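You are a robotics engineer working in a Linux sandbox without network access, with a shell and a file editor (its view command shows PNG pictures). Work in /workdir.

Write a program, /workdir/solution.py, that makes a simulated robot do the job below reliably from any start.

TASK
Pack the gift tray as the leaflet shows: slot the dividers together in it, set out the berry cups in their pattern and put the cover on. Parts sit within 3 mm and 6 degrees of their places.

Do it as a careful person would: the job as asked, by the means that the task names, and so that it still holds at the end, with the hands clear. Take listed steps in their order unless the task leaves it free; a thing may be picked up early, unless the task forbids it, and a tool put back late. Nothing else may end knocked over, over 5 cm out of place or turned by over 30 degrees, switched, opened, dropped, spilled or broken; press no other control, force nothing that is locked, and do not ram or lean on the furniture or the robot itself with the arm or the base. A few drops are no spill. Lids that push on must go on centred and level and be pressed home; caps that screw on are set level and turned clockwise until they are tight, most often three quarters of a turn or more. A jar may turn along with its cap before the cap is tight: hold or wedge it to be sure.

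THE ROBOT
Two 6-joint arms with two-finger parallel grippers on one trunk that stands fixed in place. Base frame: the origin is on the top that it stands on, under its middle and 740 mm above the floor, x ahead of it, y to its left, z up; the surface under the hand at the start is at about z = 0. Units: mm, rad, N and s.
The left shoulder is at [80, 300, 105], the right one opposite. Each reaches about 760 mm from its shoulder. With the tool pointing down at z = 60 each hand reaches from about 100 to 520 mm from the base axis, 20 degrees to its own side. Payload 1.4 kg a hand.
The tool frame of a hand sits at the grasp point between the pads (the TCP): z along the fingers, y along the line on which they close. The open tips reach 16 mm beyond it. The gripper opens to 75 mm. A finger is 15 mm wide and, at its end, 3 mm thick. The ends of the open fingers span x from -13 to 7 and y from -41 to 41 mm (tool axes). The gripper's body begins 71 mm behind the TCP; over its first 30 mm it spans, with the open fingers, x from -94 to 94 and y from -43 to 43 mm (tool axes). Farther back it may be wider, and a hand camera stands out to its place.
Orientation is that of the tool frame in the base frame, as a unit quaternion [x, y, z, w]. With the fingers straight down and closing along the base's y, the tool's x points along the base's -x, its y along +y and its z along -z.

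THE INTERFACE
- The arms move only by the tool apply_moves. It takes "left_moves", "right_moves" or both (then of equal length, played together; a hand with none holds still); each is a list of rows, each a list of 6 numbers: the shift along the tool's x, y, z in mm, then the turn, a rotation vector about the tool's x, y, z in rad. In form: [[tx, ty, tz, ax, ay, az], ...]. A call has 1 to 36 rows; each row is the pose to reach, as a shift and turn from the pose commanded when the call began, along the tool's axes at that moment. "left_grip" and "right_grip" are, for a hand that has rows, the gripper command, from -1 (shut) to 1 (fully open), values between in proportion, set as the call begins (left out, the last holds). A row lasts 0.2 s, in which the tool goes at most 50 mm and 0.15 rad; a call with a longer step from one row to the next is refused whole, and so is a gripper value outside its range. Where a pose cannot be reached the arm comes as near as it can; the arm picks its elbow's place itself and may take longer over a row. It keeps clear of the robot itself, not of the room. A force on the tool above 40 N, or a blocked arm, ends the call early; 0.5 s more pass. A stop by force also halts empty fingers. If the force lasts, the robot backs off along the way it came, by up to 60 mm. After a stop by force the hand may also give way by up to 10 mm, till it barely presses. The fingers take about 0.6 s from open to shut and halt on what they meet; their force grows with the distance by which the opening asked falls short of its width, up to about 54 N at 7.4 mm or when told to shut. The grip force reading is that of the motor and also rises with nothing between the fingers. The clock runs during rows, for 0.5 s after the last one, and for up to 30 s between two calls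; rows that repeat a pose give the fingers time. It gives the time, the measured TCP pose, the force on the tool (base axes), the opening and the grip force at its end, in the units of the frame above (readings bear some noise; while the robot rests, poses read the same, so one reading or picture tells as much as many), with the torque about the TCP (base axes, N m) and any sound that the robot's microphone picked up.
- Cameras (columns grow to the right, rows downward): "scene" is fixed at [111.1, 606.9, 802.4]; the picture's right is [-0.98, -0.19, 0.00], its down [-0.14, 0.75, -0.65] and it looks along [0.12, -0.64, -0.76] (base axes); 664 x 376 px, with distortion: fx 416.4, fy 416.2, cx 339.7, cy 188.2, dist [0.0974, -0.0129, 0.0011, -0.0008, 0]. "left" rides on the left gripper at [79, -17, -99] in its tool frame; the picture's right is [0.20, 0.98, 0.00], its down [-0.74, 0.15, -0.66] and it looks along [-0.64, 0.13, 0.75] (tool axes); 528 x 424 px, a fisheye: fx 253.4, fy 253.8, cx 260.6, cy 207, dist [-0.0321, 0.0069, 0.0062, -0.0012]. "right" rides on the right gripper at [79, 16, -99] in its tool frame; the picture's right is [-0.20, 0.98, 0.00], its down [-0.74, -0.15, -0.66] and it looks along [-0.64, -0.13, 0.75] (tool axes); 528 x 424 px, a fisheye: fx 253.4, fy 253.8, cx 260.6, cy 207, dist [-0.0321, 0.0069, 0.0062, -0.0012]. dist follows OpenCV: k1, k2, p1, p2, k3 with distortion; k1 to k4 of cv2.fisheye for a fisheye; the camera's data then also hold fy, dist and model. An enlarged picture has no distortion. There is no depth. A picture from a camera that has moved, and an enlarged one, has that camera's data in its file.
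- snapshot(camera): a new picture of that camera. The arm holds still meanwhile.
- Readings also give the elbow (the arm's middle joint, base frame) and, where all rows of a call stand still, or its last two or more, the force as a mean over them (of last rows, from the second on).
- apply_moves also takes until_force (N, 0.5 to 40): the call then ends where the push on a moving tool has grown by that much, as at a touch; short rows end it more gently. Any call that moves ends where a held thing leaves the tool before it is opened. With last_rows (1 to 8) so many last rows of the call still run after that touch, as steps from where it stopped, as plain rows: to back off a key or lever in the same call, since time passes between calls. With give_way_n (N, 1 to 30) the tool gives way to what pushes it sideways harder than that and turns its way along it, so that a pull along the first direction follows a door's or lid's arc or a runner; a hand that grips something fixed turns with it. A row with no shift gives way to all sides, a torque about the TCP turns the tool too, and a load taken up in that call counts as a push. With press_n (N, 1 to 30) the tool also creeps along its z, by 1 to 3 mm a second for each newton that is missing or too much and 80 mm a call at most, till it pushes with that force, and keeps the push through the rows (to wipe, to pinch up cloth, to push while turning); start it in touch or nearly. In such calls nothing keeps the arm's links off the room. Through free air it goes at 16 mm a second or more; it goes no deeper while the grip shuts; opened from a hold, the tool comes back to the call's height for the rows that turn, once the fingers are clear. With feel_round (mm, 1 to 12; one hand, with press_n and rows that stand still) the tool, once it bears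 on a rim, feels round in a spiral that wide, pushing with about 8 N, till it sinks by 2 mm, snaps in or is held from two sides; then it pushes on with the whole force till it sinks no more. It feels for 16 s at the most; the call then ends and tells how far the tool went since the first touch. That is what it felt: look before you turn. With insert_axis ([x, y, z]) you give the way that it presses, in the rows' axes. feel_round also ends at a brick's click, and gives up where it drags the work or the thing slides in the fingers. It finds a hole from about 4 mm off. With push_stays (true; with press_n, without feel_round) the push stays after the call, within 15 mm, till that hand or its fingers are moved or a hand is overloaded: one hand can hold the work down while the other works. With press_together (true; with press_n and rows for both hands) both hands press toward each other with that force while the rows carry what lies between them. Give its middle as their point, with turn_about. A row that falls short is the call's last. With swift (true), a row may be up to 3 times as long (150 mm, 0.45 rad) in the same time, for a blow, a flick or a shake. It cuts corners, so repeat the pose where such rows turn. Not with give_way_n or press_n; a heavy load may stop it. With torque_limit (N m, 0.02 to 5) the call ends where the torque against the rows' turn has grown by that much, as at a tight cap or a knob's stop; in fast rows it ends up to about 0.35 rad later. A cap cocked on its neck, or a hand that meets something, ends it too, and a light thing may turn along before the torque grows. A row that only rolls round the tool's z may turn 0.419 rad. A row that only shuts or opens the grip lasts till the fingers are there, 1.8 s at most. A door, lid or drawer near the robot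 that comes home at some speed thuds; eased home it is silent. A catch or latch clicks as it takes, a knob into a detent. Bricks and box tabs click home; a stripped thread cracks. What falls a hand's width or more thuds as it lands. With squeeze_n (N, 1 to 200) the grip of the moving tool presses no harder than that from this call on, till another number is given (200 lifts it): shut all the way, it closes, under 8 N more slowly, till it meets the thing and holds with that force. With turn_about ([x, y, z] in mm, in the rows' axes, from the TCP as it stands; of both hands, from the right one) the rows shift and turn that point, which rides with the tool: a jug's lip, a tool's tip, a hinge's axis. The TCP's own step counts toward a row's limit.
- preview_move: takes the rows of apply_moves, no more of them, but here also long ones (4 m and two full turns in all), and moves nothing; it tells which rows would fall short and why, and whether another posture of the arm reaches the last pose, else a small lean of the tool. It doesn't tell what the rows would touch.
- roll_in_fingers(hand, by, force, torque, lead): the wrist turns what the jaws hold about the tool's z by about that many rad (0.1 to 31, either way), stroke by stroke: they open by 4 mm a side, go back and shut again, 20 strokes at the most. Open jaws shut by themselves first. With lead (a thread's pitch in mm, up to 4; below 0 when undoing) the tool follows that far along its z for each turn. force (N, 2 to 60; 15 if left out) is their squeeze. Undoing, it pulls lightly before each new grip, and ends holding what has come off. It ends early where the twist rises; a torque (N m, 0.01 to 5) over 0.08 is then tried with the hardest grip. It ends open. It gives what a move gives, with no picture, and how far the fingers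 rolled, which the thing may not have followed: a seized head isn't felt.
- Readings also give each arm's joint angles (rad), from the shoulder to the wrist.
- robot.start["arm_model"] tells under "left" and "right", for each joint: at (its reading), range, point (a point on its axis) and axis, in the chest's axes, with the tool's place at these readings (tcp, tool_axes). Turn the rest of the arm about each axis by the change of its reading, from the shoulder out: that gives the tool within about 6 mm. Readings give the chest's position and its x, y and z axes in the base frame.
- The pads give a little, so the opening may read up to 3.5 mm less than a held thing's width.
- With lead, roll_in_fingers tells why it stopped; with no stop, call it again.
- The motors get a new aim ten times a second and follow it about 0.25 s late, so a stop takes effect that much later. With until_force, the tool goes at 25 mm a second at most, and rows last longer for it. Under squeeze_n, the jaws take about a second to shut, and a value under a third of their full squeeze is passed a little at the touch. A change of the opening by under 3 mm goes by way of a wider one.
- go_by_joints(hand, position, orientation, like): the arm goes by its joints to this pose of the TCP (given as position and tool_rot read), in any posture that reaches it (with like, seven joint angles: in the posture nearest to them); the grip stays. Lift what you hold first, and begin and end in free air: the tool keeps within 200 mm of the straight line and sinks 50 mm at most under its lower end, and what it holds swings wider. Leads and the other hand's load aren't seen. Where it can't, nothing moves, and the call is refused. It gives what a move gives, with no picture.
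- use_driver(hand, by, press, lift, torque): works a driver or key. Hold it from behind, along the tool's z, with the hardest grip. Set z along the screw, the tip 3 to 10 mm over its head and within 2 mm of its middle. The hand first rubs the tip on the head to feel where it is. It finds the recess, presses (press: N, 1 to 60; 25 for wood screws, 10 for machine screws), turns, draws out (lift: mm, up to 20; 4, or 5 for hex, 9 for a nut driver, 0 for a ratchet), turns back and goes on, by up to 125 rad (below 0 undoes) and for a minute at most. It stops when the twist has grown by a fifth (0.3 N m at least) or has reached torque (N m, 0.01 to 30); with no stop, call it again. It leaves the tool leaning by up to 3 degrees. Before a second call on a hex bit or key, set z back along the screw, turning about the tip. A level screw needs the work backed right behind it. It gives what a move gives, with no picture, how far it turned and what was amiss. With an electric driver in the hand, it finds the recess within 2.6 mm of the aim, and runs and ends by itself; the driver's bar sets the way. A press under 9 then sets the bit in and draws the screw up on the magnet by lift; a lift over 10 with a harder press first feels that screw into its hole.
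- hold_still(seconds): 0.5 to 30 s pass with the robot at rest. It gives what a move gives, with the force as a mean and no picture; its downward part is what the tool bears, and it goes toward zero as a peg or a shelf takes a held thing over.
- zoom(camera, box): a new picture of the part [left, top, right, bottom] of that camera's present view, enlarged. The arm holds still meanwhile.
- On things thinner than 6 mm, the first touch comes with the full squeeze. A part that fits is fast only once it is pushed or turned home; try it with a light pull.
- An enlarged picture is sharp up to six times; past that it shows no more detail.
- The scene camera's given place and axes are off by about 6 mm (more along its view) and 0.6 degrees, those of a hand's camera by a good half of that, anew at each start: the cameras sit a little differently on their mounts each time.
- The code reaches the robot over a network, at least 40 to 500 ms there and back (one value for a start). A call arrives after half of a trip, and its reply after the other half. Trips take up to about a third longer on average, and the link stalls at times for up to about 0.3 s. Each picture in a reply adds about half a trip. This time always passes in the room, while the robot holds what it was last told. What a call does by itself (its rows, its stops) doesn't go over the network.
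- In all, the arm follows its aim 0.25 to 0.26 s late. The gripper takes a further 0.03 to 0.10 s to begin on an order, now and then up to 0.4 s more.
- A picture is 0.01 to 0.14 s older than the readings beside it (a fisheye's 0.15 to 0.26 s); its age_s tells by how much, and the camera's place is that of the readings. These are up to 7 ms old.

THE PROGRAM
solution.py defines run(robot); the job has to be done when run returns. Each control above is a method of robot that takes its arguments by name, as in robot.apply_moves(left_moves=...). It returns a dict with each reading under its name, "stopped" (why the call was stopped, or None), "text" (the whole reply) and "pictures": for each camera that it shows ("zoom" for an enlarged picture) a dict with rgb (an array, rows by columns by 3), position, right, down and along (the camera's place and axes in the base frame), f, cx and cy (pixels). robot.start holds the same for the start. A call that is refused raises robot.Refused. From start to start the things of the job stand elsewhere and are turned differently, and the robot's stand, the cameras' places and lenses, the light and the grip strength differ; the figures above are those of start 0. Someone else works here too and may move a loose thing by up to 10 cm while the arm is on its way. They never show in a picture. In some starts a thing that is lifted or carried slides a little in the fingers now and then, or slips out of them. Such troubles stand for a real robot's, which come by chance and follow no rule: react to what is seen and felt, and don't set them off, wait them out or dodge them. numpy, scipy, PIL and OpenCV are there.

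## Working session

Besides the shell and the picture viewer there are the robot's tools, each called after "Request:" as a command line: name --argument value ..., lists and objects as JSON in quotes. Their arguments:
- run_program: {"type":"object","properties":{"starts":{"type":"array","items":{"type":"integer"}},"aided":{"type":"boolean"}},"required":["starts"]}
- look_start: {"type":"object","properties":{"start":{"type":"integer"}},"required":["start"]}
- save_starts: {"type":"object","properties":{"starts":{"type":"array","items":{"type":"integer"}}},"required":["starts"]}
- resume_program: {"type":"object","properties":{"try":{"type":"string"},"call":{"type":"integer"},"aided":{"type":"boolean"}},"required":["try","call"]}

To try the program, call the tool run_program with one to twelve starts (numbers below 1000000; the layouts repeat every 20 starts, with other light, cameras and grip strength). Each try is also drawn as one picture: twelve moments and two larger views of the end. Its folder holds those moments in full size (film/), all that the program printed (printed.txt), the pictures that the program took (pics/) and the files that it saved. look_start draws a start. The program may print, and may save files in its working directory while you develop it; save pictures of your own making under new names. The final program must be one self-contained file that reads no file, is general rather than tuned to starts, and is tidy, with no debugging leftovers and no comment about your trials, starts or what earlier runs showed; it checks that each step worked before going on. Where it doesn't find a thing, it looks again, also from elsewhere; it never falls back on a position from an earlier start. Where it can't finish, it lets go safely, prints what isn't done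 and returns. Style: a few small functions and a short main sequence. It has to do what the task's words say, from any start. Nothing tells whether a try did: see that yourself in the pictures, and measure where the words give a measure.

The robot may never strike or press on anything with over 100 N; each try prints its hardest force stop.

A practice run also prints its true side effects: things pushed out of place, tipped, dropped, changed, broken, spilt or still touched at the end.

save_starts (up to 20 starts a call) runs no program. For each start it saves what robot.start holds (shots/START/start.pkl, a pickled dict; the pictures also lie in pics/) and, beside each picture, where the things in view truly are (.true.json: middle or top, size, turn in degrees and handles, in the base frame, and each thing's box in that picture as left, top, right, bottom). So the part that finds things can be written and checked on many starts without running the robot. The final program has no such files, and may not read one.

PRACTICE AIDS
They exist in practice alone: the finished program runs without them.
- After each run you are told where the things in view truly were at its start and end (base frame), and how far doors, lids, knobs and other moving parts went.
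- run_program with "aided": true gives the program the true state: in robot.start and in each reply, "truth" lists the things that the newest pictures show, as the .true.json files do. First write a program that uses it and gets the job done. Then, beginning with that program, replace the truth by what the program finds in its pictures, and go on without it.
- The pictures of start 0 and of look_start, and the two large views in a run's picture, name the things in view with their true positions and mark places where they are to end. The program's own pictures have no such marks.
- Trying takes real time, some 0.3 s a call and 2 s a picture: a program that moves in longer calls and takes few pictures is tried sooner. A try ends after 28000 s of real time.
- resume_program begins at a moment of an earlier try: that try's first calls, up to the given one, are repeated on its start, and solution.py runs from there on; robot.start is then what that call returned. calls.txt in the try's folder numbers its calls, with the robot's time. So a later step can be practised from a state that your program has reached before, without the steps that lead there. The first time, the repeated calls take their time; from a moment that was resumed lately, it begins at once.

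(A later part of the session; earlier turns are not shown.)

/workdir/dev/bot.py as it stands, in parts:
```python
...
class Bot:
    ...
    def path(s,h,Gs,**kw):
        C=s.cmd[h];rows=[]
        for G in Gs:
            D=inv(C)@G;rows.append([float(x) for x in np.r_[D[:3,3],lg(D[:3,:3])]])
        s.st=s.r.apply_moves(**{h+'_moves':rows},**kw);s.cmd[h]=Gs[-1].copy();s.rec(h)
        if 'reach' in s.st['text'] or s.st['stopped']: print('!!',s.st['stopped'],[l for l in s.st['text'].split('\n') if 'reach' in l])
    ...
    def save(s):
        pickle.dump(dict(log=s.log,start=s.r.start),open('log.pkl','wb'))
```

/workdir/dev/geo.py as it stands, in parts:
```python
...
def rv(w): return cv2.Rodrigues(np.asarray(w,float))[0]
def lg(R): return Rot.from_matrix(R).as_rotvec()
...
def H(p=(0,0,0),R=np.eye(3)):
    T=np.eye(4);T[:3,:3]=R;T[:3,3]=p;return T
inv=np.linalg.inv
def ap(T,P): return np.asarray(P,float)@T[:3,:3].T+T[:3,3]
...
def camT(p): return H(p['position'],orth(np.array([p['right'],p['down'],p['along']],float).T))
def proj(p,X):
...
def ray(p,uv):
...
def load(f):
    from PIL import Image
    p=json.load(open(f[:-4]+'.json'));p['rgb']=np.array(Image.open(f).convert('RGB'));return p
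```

View /workdir/m.png

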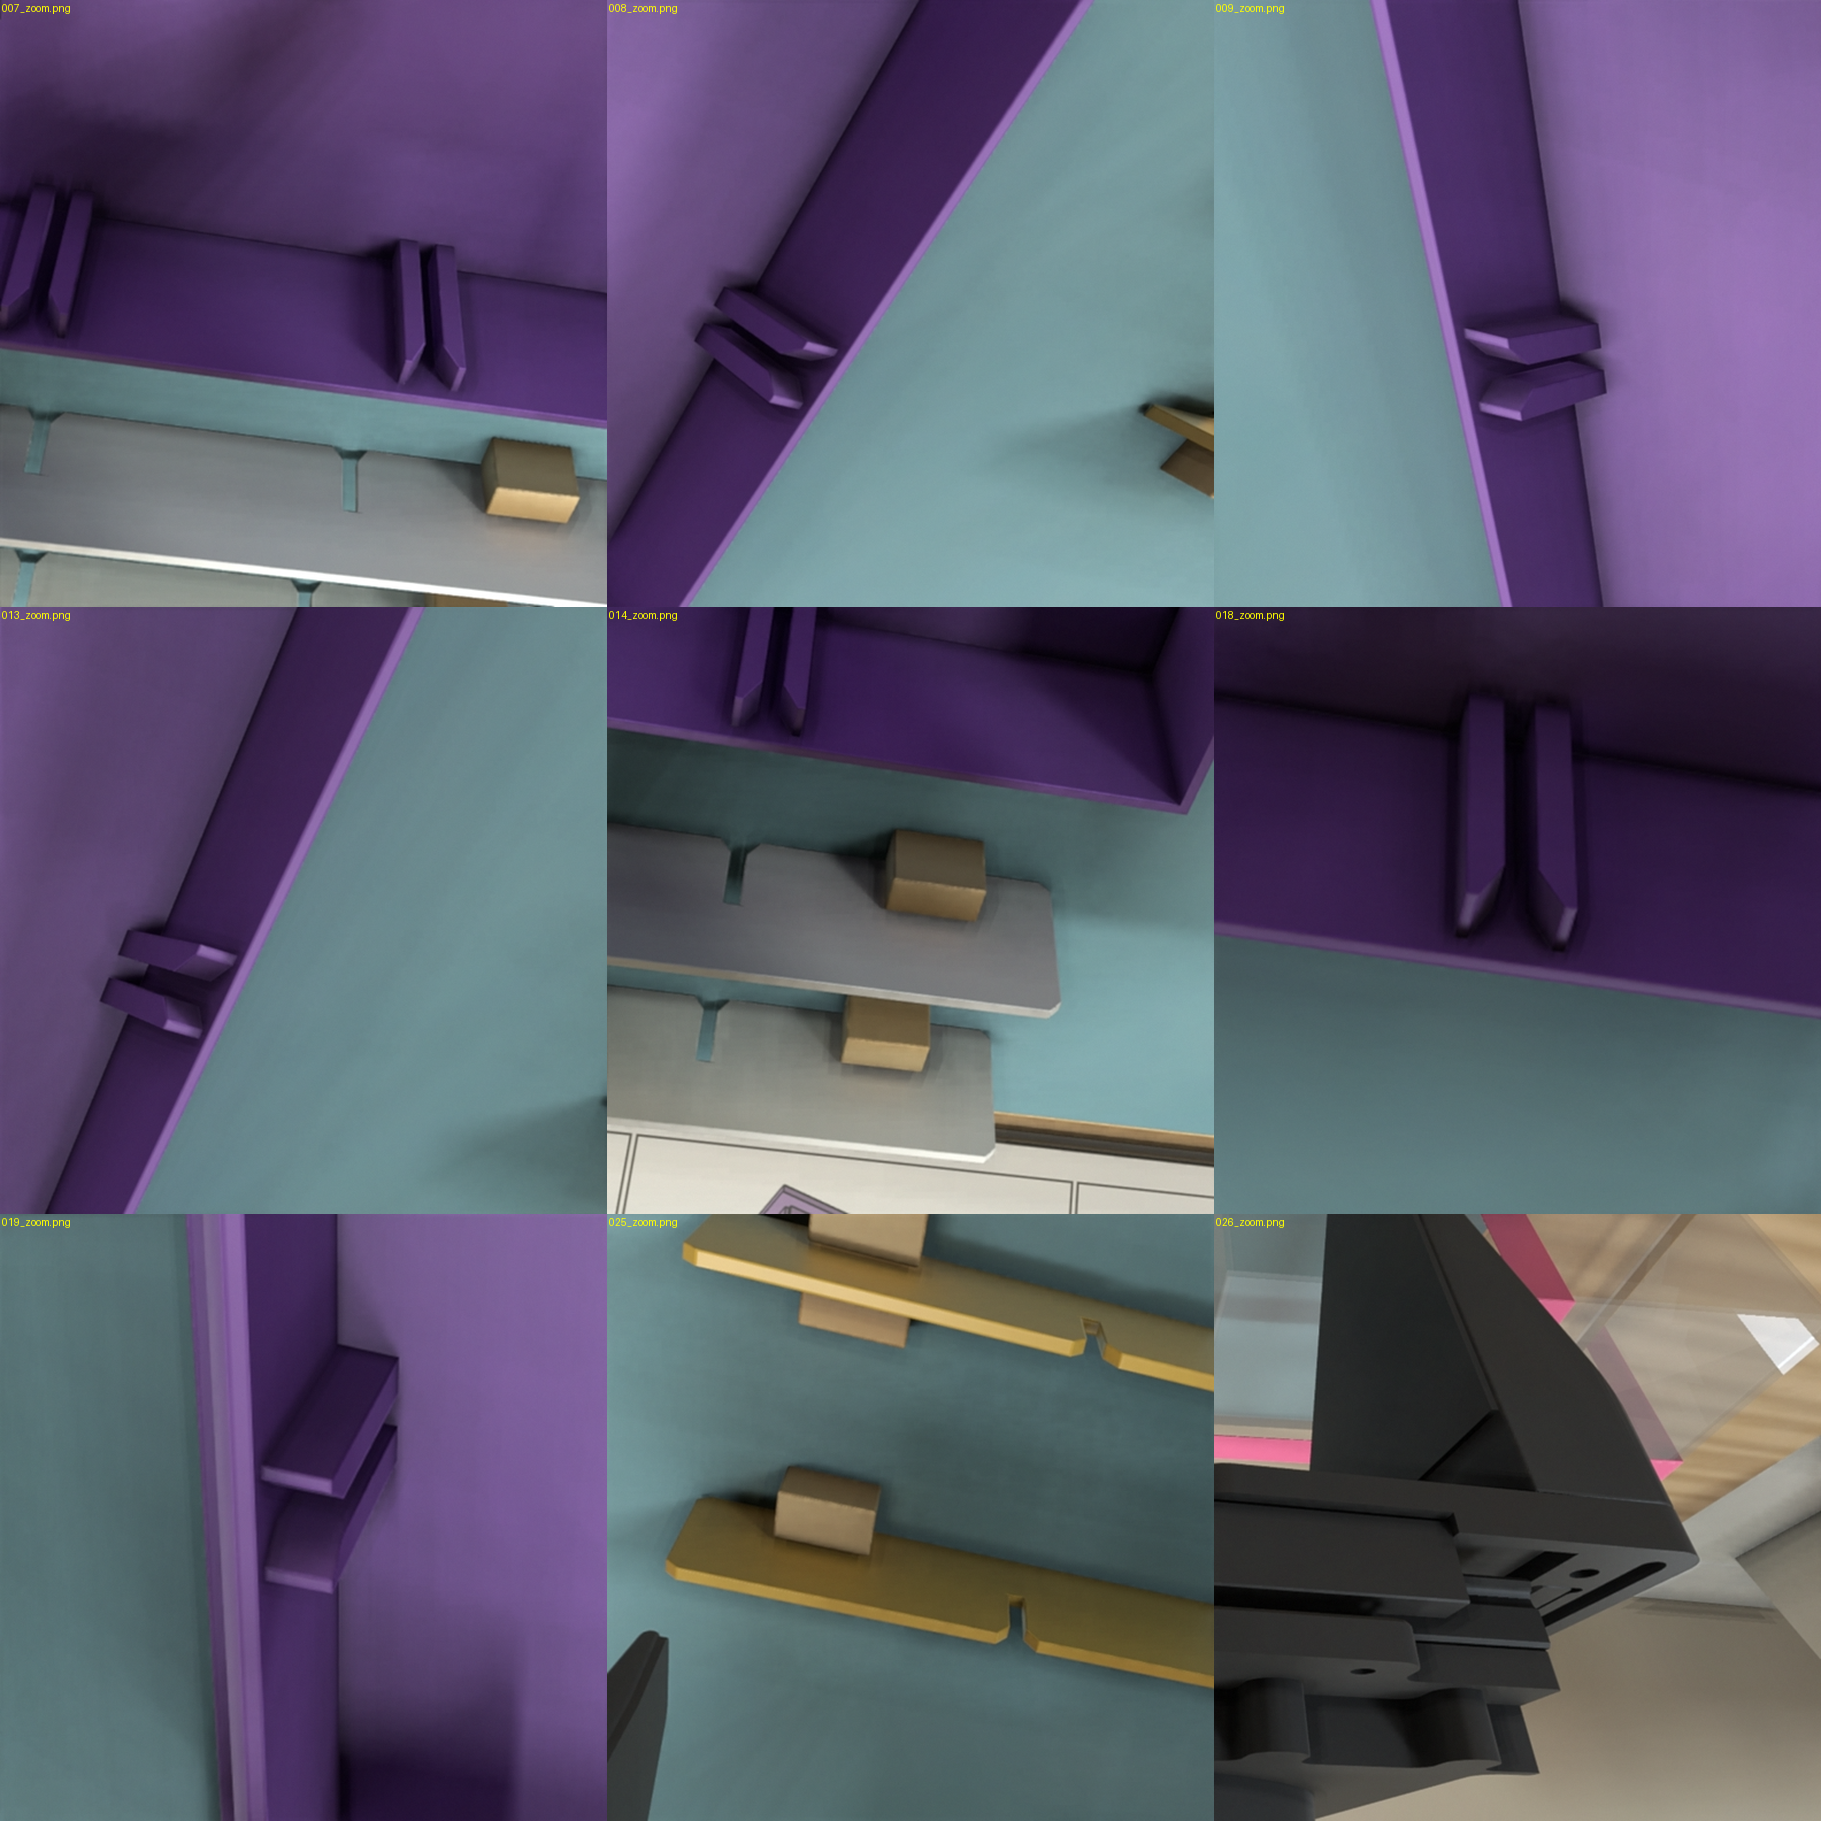

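```bash
cd /workdir; python - <<'E'
import sys; sys.path.insert(0,'dev')
from geo import *
from PIL import Image
a=Image.open('runs/006_start2/pics/031_zoom.png').rotate(180).resize((900,900),Image.LANCZOS)
# rectify the 'from above' + step 2 panels from the scene zooms
b=Image.open('runs/006_start2/pics/022_left.png').resize((1056,848),Image.LANCZOS)
W=Image.new('RGB',(1956,900));W.paste(a,(0,0));W.paste(b,(900,0));W.save('m.png')
E
```

```text
(no output)
```

View /workdir/m.png

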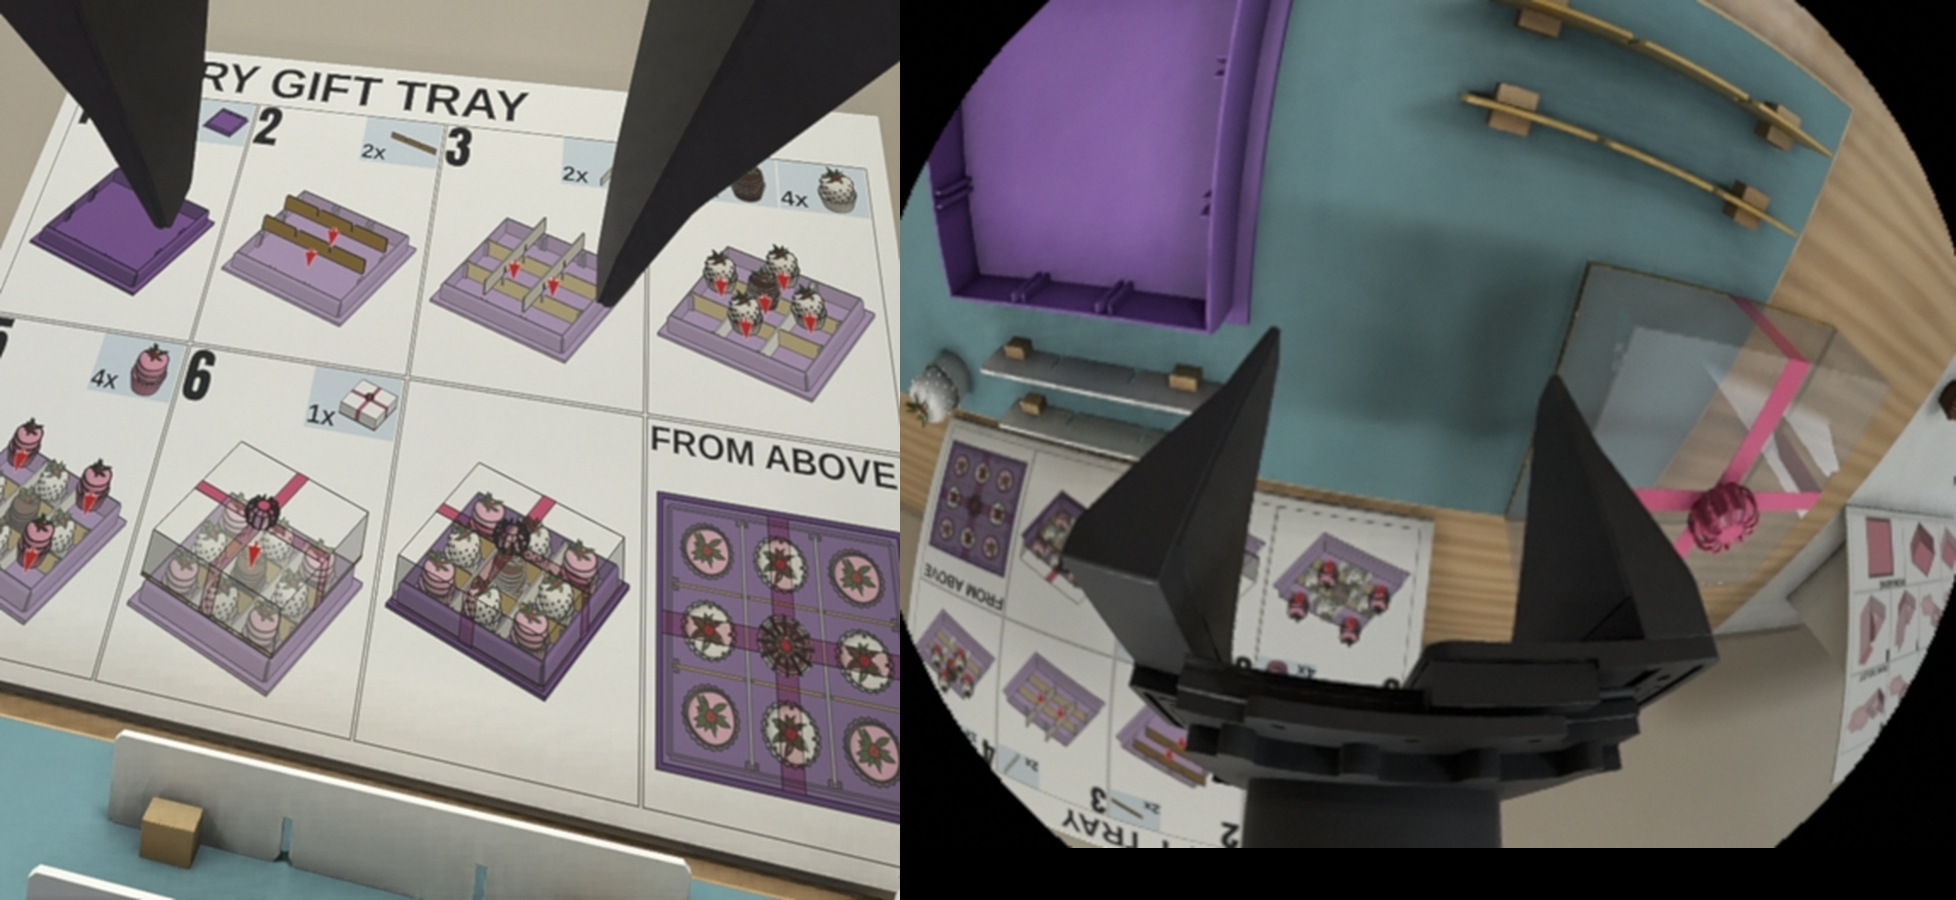

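```bash
cd /workdir
cat > dev/col.py <<'E'
from geo import *
from PIL import Image
rows=[]
for s in range(20):
    d=pickle.load(open(f'/workdir/shots/{s}/start.pkl','rb'))
    out=[]
    for c in ['scene','left','right']:
        im=cv2.GaussianBlur(d['pictures'][c]['rgb'].astype(np.float32),(0,0),1)+4
        a=np.log(im[...,0]/im[...,1]);b=np.log(im[...,2]/im[...,1]);v=im.mean(2)
        teal=(a<-.1)&(b>-.25)&(b<.25)&(v>45)
        pur=(b>.35)&(a>.1)&(a<b+.15)&(v>35)
        wood=(a>.1)&(b<-.25)&(v>70)
        f=lambda m:'(%5.2f %5.2f %3d n%5d)'%(np.median(a[m]),np.median(b[m]),np.median(v[m]),m.sum()) if m.sum()>50 else '-'*24
        out.append(f(teal)+f(pur))
    print(s,' | '.join(out))
W=Image.new('RGB',(396*5,318*4))
for s in range(20):
    d=pickle.load(open(f'/workdir/shots/{s}/start.pkl','rb'))
    W.paste(Image.fromarray(d['pictures']['right' if s%2 else 'left']['rgb']).resize((396,318),Image.LANCZOS),((s%5)*396,(s//5)*318))
W.save('/workdir/m.png')
E
cd dev; python col.py
```

```text
0 (-0.22  0.01 124 n12254)( 0.31  0.49  98 n  764) | (-0.22  0.00 128 n 8194)( 0.33  0.47  86 n 3295) | (-0.21  0.00 118 n48187)( 0.34  0.49  89 n 4081)
1 (-0.20  0.01 134 n 5699)( 0.32  0.48 119 n 1373) | (-0.21  0.03 133 n40426)( 0.29  0.45 147 n21196) | (-0.13 -0.05 132 n14962)------------------------
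2 (-0.24  0.01 100 n19171)( 0.30  0.48  92 n 6115) | (-0.25  0.02 103 n58511)( 0.29  0.51 100 n 9765) | (-0.25 -0.01 112 n38339)( 0.29  0.45  55 n  434)
3 (-0.22 -0.01 122 n14389)( 0.33  0.46 111 n 4333) | ------------------------------------------------ | (-0.23 -0.00 113 n20630)( 0.32  0.49  65 n 3803)
4 (-0.20 -0.01 111 n 6043)( 0.33  0.45  89 n 1080) | (-0.21 -0.01  91 n41087)( 0.31  0.44 104 n21133) | (-0.20 -0.03 105 n24336)------------------------
5 (-0.23  0.01 125 n13675)( 0.30  0.48 116 n 4096) | (-0.21  0.01 116 n30162)( 0.33  0.48 122 n15896) | (-0.24  0.02 119 n28325)------------------------
6 (-0.21 -0.04 109 n13559)( 0.28  0.37 123 n 2614) | (-0.21 -0.05  98 n34899)( 0.34  0.45  90 n10348) | (-0.20 -0.04  89 n38957)( 0.32  0.42  53 n  230)
7 (-0.29  0.06 122 n27658)( 0.24  0.52 111 n 6402) | (-0.27  0.05 122 n65862)( 0.26  0.50 123 n20915) | (-0.29  0.04 142 n20392)------------------------
8 (-0.21 -0.03 109 n 7670)( 0.35  0.48  80 n 4095) | (-0.24 -0.02 105 n44647)( 0.29  0.45 100 n 4261) | (-0.21 -0.03 109 n18122)------------------------
9 (-0.19 -0.02 125 n10075)( 0.29  0.38 137 n 2631) | (-0.23 -0.00 109 n50663)( 0.30  0.47 119 n14957) | (-0.25 -0.00 113 n27889)------------------------
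10 (-0.17 -0.01 111 n10703)( 0.38  0.46 105 n 5097) | (-0.19 -0.01 124 n28224)( 0.36  0.44  76 n 2532) | (-0.33  0.06 106 n61952)( 0.21  0.55  84 n 4799)
11 (-0.18 -0.08 100 n10228)( 0.36  0.40  84 n 1480) | (-0.14 -0.08  86 n41491)( 0.40  0.41  96 n17397) | (-0.17 -0.09 110 n19014)------------------------
12 (-0.25  0.00 112 n11814)( 0.30  0.49  92 n 4591) | (-0.25 -0.00 113 n41296)( 0.27  0.49 104 n11520) | (-0.24  0.01 108 n40794)( 0.24  0.43  72 n   53)
13 (-0.24  0.02 125 n15992)( 0.26  0.44 126 n 5322) | (-0.22 -0.01 125 n19388)( 0.31  0.47 132 n 8685) | (-0.28  0.05 127 n39375)( 0.22  0.46  91 n   84)
14 (-0.16 -0.06  97 n 1796)( 0.38  0.46  86 n  750) | (-0.19 -0.04  91 n55728)( 0.34  0.43  97 n17473) | (-0.20 -0.06  96 n20096)------------------------
15 (-0.17 -0.01 110 n 2184)( 0.37  0.50  85 n 1289) | (-0.21  0.01 113 n58541)( 0.31  0.46 123 n20832) | (-0.23 -0.01 103 n21372)------------------------
16 (-0.20 -0.04 103 n12581)( 0.30  0.38 111 n 3291) | (-0.22 -0.02 123 n35836)( 0.32  0.46 115 n11748) | (-0.21 -0.03 109 n36133)( 0.29  0.42  85 n   73)
17 (-0.15 -0.07 122 n11026)( 0.36  0.37 128 n 2122) | (-0.22 -0.03 122 n54581)( 0.29  0.41 131 n18365) | (-0.26 -0.02 127 n20713)------------------------
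18 (-0.15 -0.04 147 n 1214)( 0.36  0.48  91 n 1313) | (-0.17 -0.05 124 n53782)( 0.34  0.39 144 n13641) | (-0.16 -0.05 162 n19071)------------------------
19 (-0.15 -0.09 147 n 1977)( 0.36  0.39 144 n  681) | (-0.13 -0.11 140 n23257)( 0.39  0.41  98 n 4713) | (-0.16 -0.09 153 n38456)( 0.36  0.40  64 n  153)
```

View /workdir/m.png

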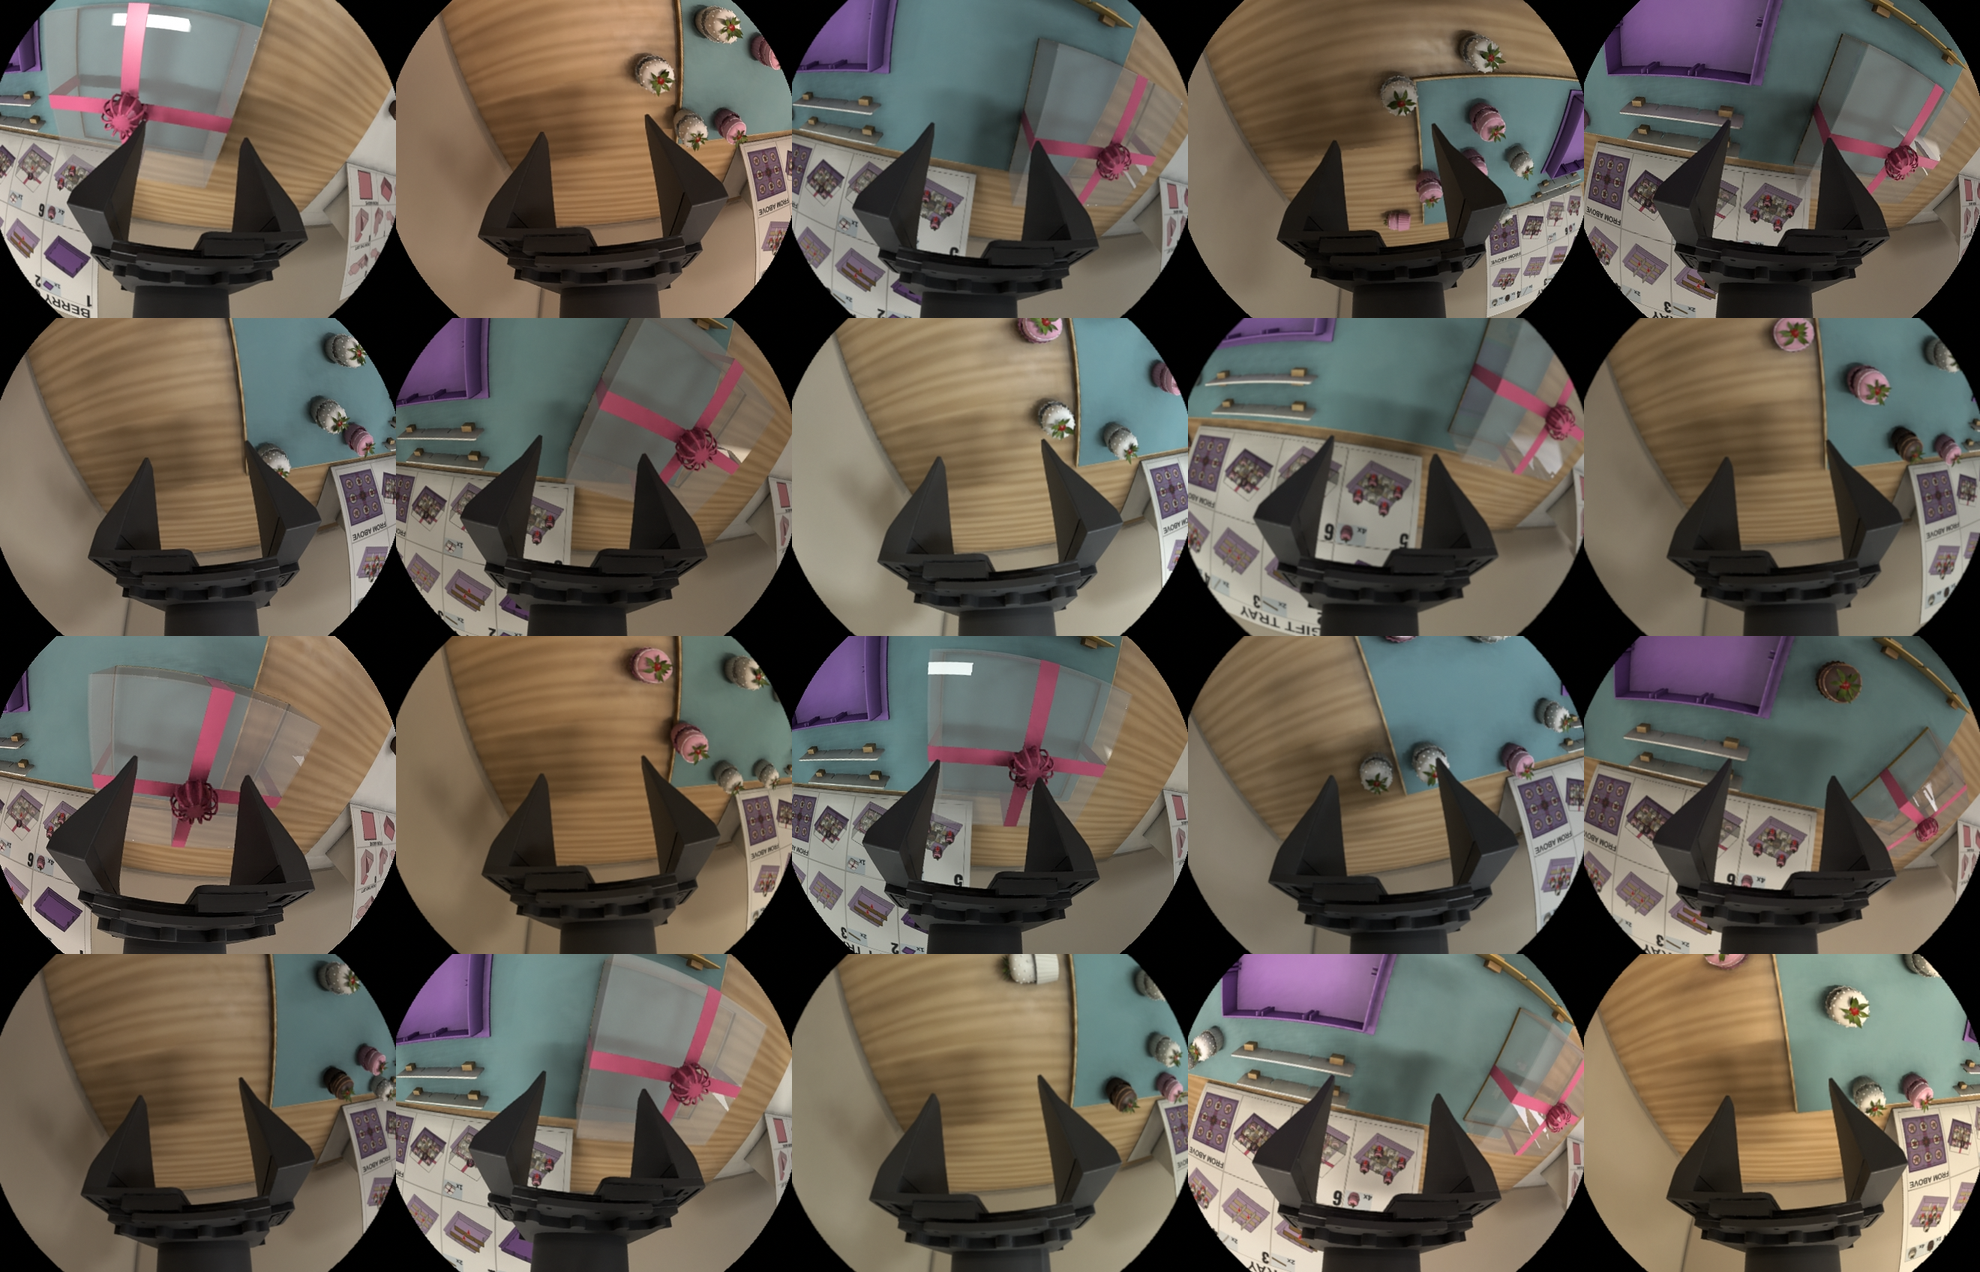

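```bash
cd /workdir; cat > dev/edge.py <<'E'
from geo import *
WOOD,TEAL,PURPLE,GOLD,WHITE,OTHER=range(6)
def chroma(p):
    if 'ab' not in p:
        im=cv2.GaussianBlur(p['rgb'].astype(np.float32),(0,0),.6);p['im']=im
        l=np.log(im+4);p['ab']=np.dstack([l[...,0]-l[...,1],l[...,2]-l[...,1],im.mean(2)])
    return p['ab']
def soft(x,w=.04): return np.clip(x/w*.5+.5,0,1)
def classes(p):
    if 'cl' not in p:
        ab=chroma(p);a,b,v=ab[...,0],ab[...,1],ab[...,2]
        m=(a<-.1)&(abs(b)<.2)&(v>45)
        a=a-(np.median(a[m])+.21 if m.sum()>3000 else 0);b=b-(np.median(b[m])+.02 if m.sum()>3000 else 0)
        wood=soft(a-.08)*soft(-.18-b)*soft(v-25,8)
        p['cl']=np.dstack([wood,soft(-.11-a)*soft(b+.2)*soft(v-25,8),soft(b-.22)*soft(a-.08)*soft(b-a+.1)*soft(v-14,5),wood,soft(a+.11)*soft(.12-a)*soft(b+.22)*soft(.15-b)*soft(v-65,15),0*a]).astype(np.float32)
    return p['cl']
def samp(im,uv):
    uv=uv.astype(np.float32);return cv2.remap(im,uv[...,0],uv[...,1],cv2.INTER_LINEAR,borderMode=cv2.BORDER_CONSTANT)
DIM=dict(fl=97,flz=15,wo=87,wi=85,top=45,floor=15,bx0=-115,bx1=215,by=370,bz=12,pitch=28,rib=6,ribtop=42)
def boxes(d=DIM,strips=True):
    B=[((d['bx0'],-d['by'],0),(d['bx1'],d['by'],d['bz']),TEAL),((-d['fl'],-d['fl'],12),(d['fl'],d['fl'],d['flz']),PURPLE)]
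    o,i,t=d['wo'],d['wi'],d['top']
    for s in (-1,1):
        a,b=sorted((s*o,s*i));B+=[((a,-o,12),(b,o,t),PURPLE),((-o,a,12),(o,b,t),PURPLE)]
    if strips:
        for x,y,m in [(-75,255,GOLD),(-30,255,GOLD),(140,0,WHITE),(185,0,WHITE)]: B.append(((x-1,y-84,12),(x+1,y+84,40),m))
    return np.array([b[0] for b in B],float),np.array([b[1] for b in B],float),np.array([b[2] for b in B])
def cast(B,o,d):
    lo,hi,mat=B;r=1/np.where(abs(d)<1e-9,1e-9,d)[:,None]
    t0,t1=(lo-o)*r,(hi-o)*r;near=np.minimum(t0,t1);tn=near.max(2);tf=np.maximum(t0,t1).min(2)
    tn=np.where((tn<=tf)&(tn>0),tn,1e6);k=tn.argmin(1);n=np.arange(len(d));t=tn[n,k];ax=near[n,k].argmax(1)
    m=np.where((t>=1e6)|((k==0)&(ax!=2)),WOOD,mat[k]);return t,m,np.where(t>=1e6,2,ax)
def samples(B,ref=None,step=3.):
    P=[];D=[];I=[]
    for k,(lo,hi) in enumerate(zip(B[0],B[1])):
        for ax in range(3):
            L=hi[ax]-lo[ax] if ref is None else ref[1][k,ax]-ref[0][k,ax]
            n=int(L/step)
            if n<5: continue
            f=(np.arange(1,n-1)+.5)/n;u,v=(ax+1)%3,(ax+2)%3
            for cu in (lo[u],hi[u]):
                for cv in (lo[v],hi[v]):
                    X=np.zeros((len(f),3));X[:,ax]=lo[ax]+f*(hi[ax]-lo[ax]);X[:,u]=cu;X[:,v]=cv
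                    P.append(X);D.append(np.tile(np.eye(3)[ax],(len(f),1)));I.append(np.full(len(f),k))
    return np.vstack(P),np.vstack(D),np.concatenate(I)
def find(p,T,B,S,reach):
    P,D,I=S;Ti=inv(T);X=ap(Ti,P);uv=proj(p,X);h,w=p['rgb'].shape[:2]
    ok=(X[:,2]>.3*np.linalg.norm(X,axis=1))&(uv>2).all(1)&(uv<(w-3,h-3)).all(1)
    k=np.flatnonzero(ok);o=T[:3,3];d=P[k]-o;L=np.linalg.norm(d,axis=1)
    k=k[cast(B,o,d/L[:,None])[0]>L-.3];uv=uv[k]
    t=proj(p,ap(Ti,P[k]+D[k]*.5))-uv;t/=np.linalg.norm(t,axis=1)[:,None]+1e-9;n=t[:,::-1]*(1,-1)
    (_,m0,f0),(_,m1,f1)=[cast(B,o,ray(p,uv+s*n)@T[:3,:3].T) for s in (-1.5,1.5)]
    col=m0!=m1;lum=~col&((f0==2)!=(f1==2))&(m0==PURPLE)&(reach<=3)
    use=col|lum;k,uv,n,m0,m1,f0,col=[x[use] for x in (k,uv,n,m0,m1,f0,col)]
    if not len(k): return k,uv,n
    s=np.arange(-reach-4,reach+4.1,.5);Q=uv[:,None]+s[None,:,None]*n[:,None];N=np.arange(len(k))
    cl=classes(p);C=np.concatenate([samp(np.ascontiguousarray(cl[...,:3]),Q),samp(np.ascontiguousarray(cl[...,3:]),Q)],2)
    A,Bc=C[N,:,m0],C[N,:,m1];im=samp(p['im'],Q);c=np.arange(8,len(s)-8)
    m=lambda Z,a,b:sum(Z[:,c+j] for j in range(a,b+1))/(b-a+1)
    g=im[:,c+1]-im[:,c-1];dc=m(im,2,4)-m(im,-4,-2)
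    sc=m(A,-5,-2)*m(Bc,2,5)
    G=np.linalg.norm(g,axis=2)
    sl=g.mean(2)*np.where(f0==2,-1,1)[:,None]
    score=np.where(col[:,None],(sc>.4)*G,(sc>.6)*sl)*np.exp(-.5*(s[c]/reach)**2)
    j=score.argmax(1);good=(score[N,j]>3)&(j>0)&(j<len(c)-1);j=np.clip(j,1,len(c)-2)
    Y=np.where(col[:,None],G,sl);y0,y1,y2=Y[N,j-1],Y[N,j],Y[N,j+1];good&=(y1>=y0)&(y1>=y2)
    off=s[c[j]]+.5*np.clip((y0-y2)/(2*(y0-2*y1+y2)-1e-9),-.5,.5)
    return k[good],(uv+off[:,None]*n)[good],n[good]
def step(T,x): return H(T[:3,3]+x[:3],rv(x[3:])@T[:3,:3])
def locate(p,T,B,S,reaches=(40,40,20,10,5,3,2,2),sig=(20,.1)):
    T0=T.copy();W=1/np.repeat(sig,3)
    for reach in reaches:
        k,uv,n=find(p,T,B,S,reach);P=S[0][k]
        if len(k)<10: return T,None
        for it in range(4):
            res=lambda T:((proj(p,ap(inv(T),P))-uv)*n).sum(1)
            r=res(T);J=np.array([(res(step(T,e))-r)/e.sum() for e in np.diag([.1]*3+[1e-3]*3)]).T
            c=max(reach/(3+2*it),.5);w=1/(1+(r/c)**2)/c**2/4
            Hs=J.T@(J*w[:,None])+np.diag(W**2);e=np.r_[T[:3,3]-T0[:3,3],lg(T[:3,:3]@T0[:3,:3].T)]
            T=step(T,-np.linalg.solve(Hs,J.T@(w*r)+W**2*e))
    return T,dict(k=k,uv=uv,n=n,r=res(T),cov=inv(Hs))
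def draw(p,T,S,info,z=2):
    im=cv2.resize(p['rgb'],None,fx=z,fy=z,interpolation=cv2.INTER_CUBIC).copy()
    if info:
        for u,r in zip(info['uv'],info['r']): cv2.circle(im,tuple(np.round((u+.5)*z-.5).astype(int)),1,(0,255,0) if abs(r)<.6 else (255,255,0) if abs(r)<1.2 else (255,0,0),-1)
    return im
def tile(ims,cols,out='/workdir/m.png'):
    from PIL import Image
    w=max(i.shape[1] for i in ims);h=max(i.shape[0] for i in ims)
    W=Image.new('RGB',(w*cols,h*((len(ims)+cols-1)//cols)))
    for k,i in enumerate(ims): W.paste(Image.fromarray(i),((k%cols)*w,(k//cols)*h))
    W.save(out)
E
cat > dev/t1.py <<'E'
from edge import *
from scipy.optimize import least_squares
L=pickle.load(open('/workdir/runs/006_start2/log.pkl','rb'))['log']
pics=[e['p'] for e in L if e['kind']=='pic' and e['p'].get('model')=='fisheye']
pics+=[load('/workdir/runs/005_start2/pics/024_left.png'),load('/workdir/runs/004_start2/pics/006_zoom.png'),load('/workdir/runs/004_start2/pics/000_scene.png')]
W=H([-290,-80,0]);d=dict(DIM);Ts=[W@camT(p) for p in pics]
keys=['flz','wo','wi','bx0','bx1','by','bz']
for rnd in range(4):
    B=boxes(d);S=samples(B);obs=[]
    for i,p in enumerate(pics):
        Ts[i],inf=locate(p,Ts[i],B,S,*([(3,3,3)] if rnd else []));obs.append(inf)
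    def f(x):
        dd=dict(d);dd.update(zip(keys,x));P=samples(boxes(dd),B)[0]
        return np.concatenate([((proj(p,ap(inv(step(T,x[len(keys)+6*i:][:6])),P[o['k']]))-o['uv'])*o['n']).sum(1) for i,(p,T,o) in enumerate(zip(pics,Ts,obs))])
    x=least_squares(f,np.r_[[d[k] for k in keys],np.zeros(6*len(pics))],loss='cauchy',f_scale=.5,x_scale='jac',max_nfev=15).x
    d.update(zip(keys,x));print({k:round(float(d[k]),2) for k in keys},np.median(abs(f(x))))
for p,T,o in zip(pics,Ts,obs):
    T0=W@camT(p);print((T[:3,3]-T0[:3,3]).round(1),np.degrees(lg(T[:3,:3]@T0[:3,:3].T)).round(2),len(o['k']),np.median(abs(o['r'])).round(2),np.sqrt(np.diag(o['cov'])[:3]).round(2))
tile([draw(pics[i],Ts[i],S,obs[i],1.5) for i in (0,1,4,8)],2)
E
cd dev; time python t1.py
```

```text
{'flz': 13.25, 'wo': 86.79, 'wi': 84.85, 'bx0': -112.37, 'bx1': 214.04, 'by': 367.58, 'bz': 11.19} 0.17802224835640457
{'flz': 12.62, 'wo': 86.75, 'wi': 84.78, 'bx0': -112.2, 'bx1': 212.72, 'by': 367.66, 'bz': 11.1} 0.18786824519227813
{'flz': 12.6, 'wo': 86.75, 'wi': 84.77, 'bx0': -112.17, 'bx1': 212.66, 'by': 367.58, 'bz': 11.1} 0.183107766572324
{'flz': 12.58, 'wo': 86.76, 'wi': 84.78, 'bx0': -112.17, 'bx1': 212.71, 'by': 367.64, 'bz': 11.07} 0.18261784876058856
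[ 4.5  4.1 -2.2] [1.62 1.65 1.45] 618 0.22 [0.42 0.34 0.33]
[ 3.8  3.9 -1.9] [1.68 1.77 1.2 ] 316 0.19 [0.34 0.28 0.22]
[ 4.5  3.4 -0.9] [1.13 2.15 1.3 ] 298 0.17 [0.38 0.18 0.19]
[ 4.6  5.  -9.6] [1.75 2.   1.45] 311 0.22 [0.22 0.29 0.18]
[ 3.  -0.2  0.4] [0.18 2.1  1.09] 522 0.24 [0.39 0.36 0.23]
[2.7 0.4 0.9] [-0.48  2.16  1.15] 733 0.14 [0.24 0.37 0.18]
[ -0.3  11.3 -16.7] [ 0.94  0.19 -0.05] 274 0.41 [0.93 6.12 1.42]
[ 4.8  4.4 -2.7] [1.66 1.63 1.32] 400 0.19 [0.34 0.25 0.22]
[-6.3 -2.3  3.7] [ 0.03 -0.06 -0.34] 851 0.09 [0.81 1.45 1.2 ]
[-1.2 -1.8  6. ] [ 0.01  0.22 -0.33] 1099 0.38 [2.33 2.67 3.2 ]
real	0m10.005s
user	0m13.127s
sys	0m0.326s
```

View /workdir/m.png

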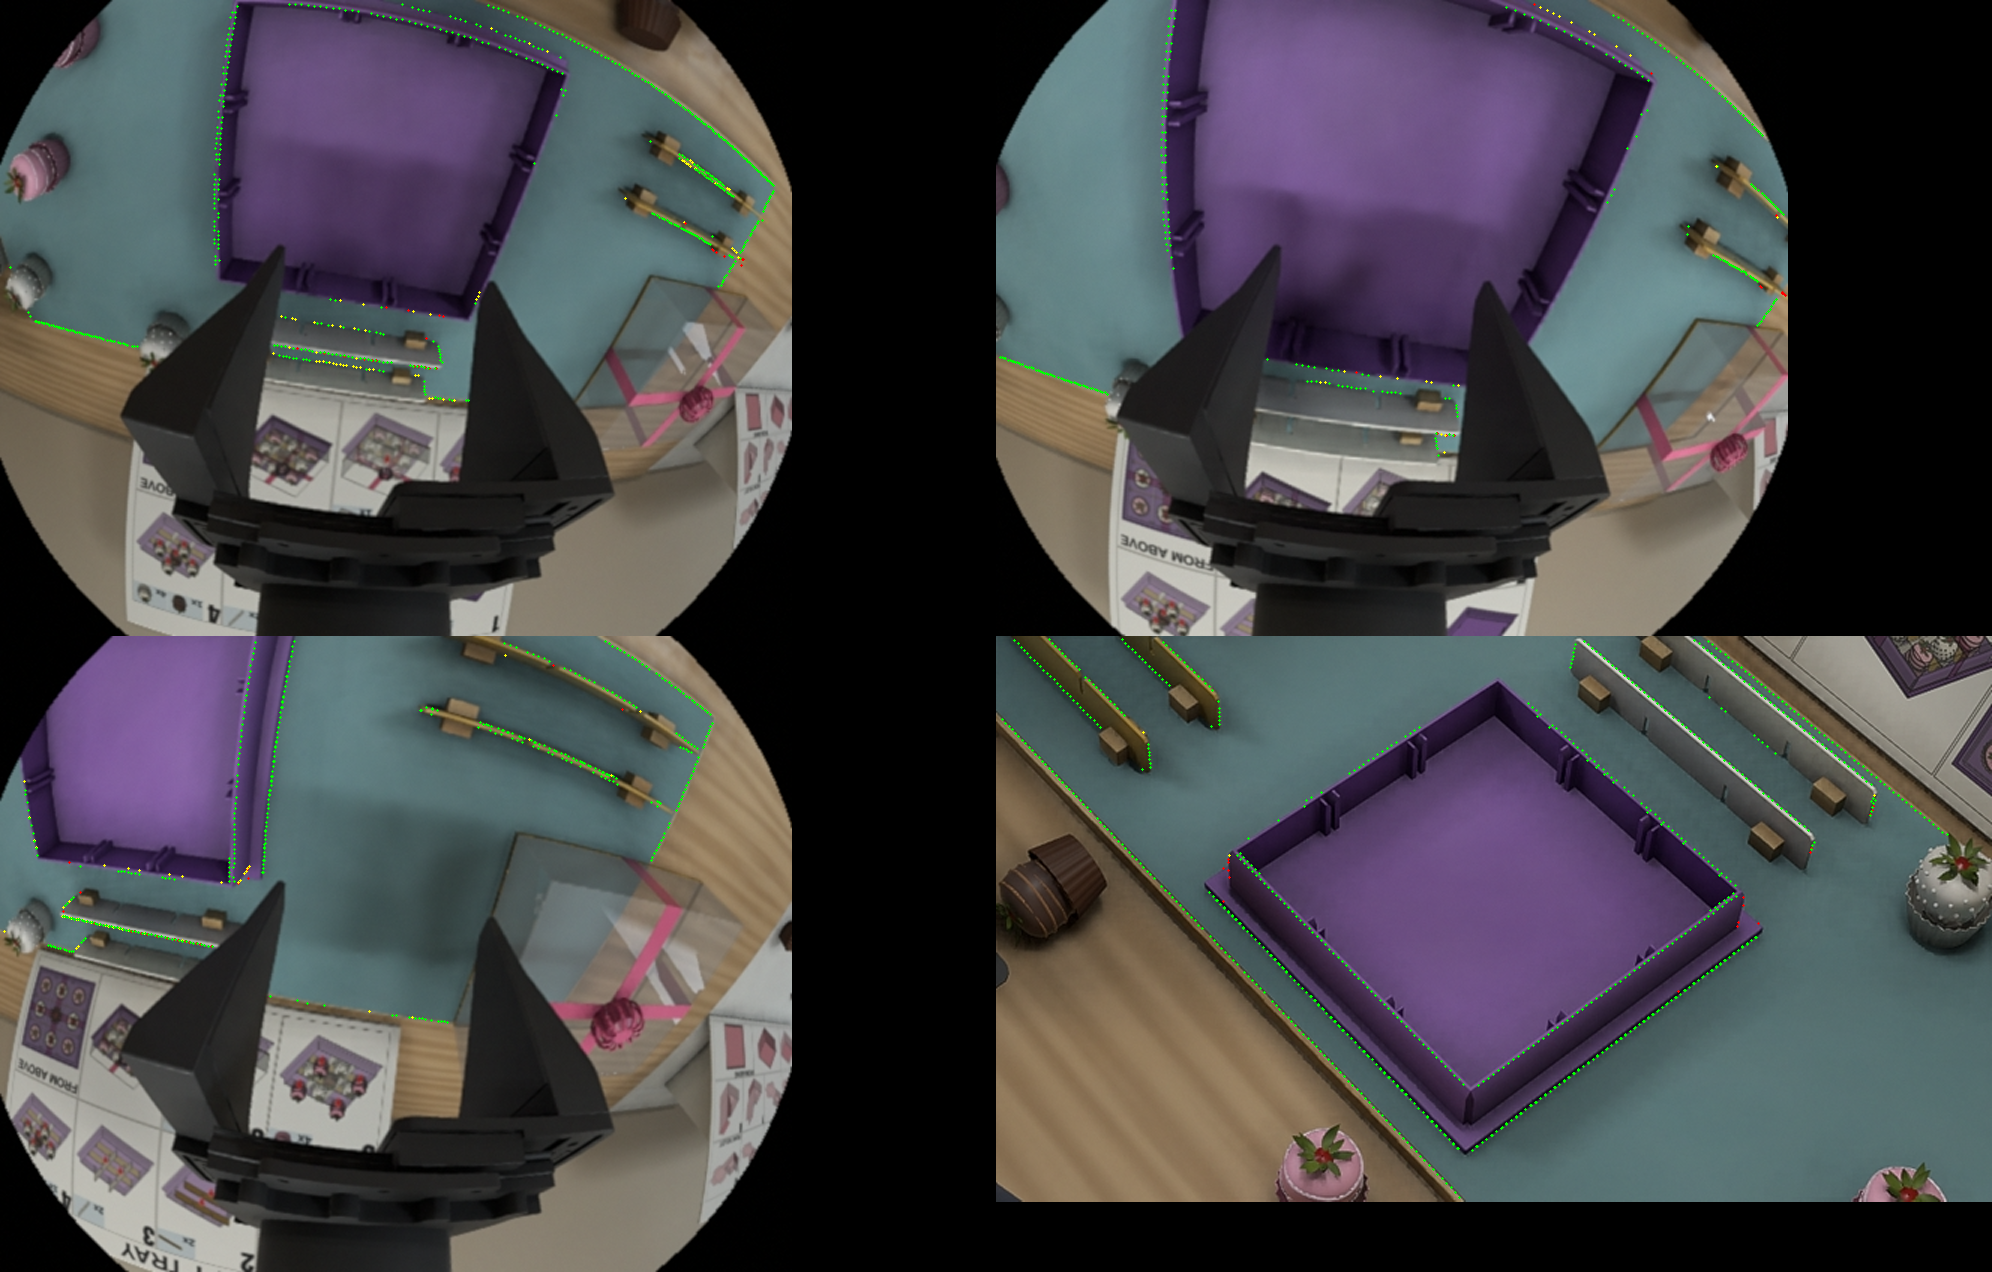

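```bash
cd /workdir/dev; cat > t2.py <<'E'
from edge import *
np.set_printoptions(linewidth=200,precision=2,suppress=True)
p=load('/workdir/runs/006_start2/pics/003_left.png')
ab=chroma(p)
for r,c0 in [(130,345),(100,142)]:
    print(p['rgb'][r,c0:c0+22].T);print(ab[r,c0:c0+22,:2].T)
p=load('/workdir/runs/006_start2/pics/009_zoom.png')
print(p['rgb'][150,160:190].T)
E
python t2.py
```

```text
[[ 37  40  55  78  90  86  78  73  73  72  72  73  74  74  75  77  78  78  79  78  80  82]
 [ 22  24  38  65  86  95  96  95  96  95  95  97  97  98  98 100 101 101 103 103 105 106]
 [ 49  53  71  97 111 110 104 100 100 100 100 100 101 102 103 104 105 105 107 106 109 110]]
[[ 0.47  0.43  0.31  0.16  0.03 -0.09 -0.19 -0.24 -0.26 -0.26 -0.26 -0.27 -0.26 -0.26 -0.26 -0.25 -0.25 -0.25 -0.26 -0.26 -0.26 -0.25]
 [ 0.71  0.69  0.54  0.37  0.25  0.15  0.09  0.05  0.04  0.05  0.05  0.04  0.04  0.04  0.04  0.04  0.04  0.04  0.03  0.03  0.03  0.04]]
[[ 73  74  79  84  68  51  46  46  46  44  42  40  38  38  47  61  69  70  72  72  74  77]
 [ 88  80  74  69  50  32  29  29  30  28  27  25  24  24  34  48  55  55  57  56  58  61]
 [ 96  96 100 105  88  68  63  62  62  59  57  55  53  52  60  75  83  84  88  88  90  94]]
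[[-0.17 -0.07  0.06  0.18  0.29  0.4   0.42  0.41  0.4   0.4   0.4   0.41  0.4   0.38  0.3   0.24  0.22  0.23  0.22  0.23  0.23  0.22]
 [ 0.09  0.18  0.29  0.4   0.53  0.66  0.71  0.69  0.67  0.68  0.68  0.7   0.7   0.66  0.53  0.43  0.4   0.4   0.41  0.42  0.42  0.41]]
[[105 103 103 105 105 103 108 117 125 137 149 161 162 160 159 160 160 162 156 145 113  89  76  76  76  76  75  76  77  76]
 [134 132 132 134 133 130 128 122 109 106 111 122 123 121 119 122 122 123 116 106  78  56  46  48  48  48  48  48  49  49]
 [141 140 140 141 140 138 142 150 157 169 180 191 192 191 190 193 193 195 191 180 148 121 107 106 105 105 104 105 105 104]]
```

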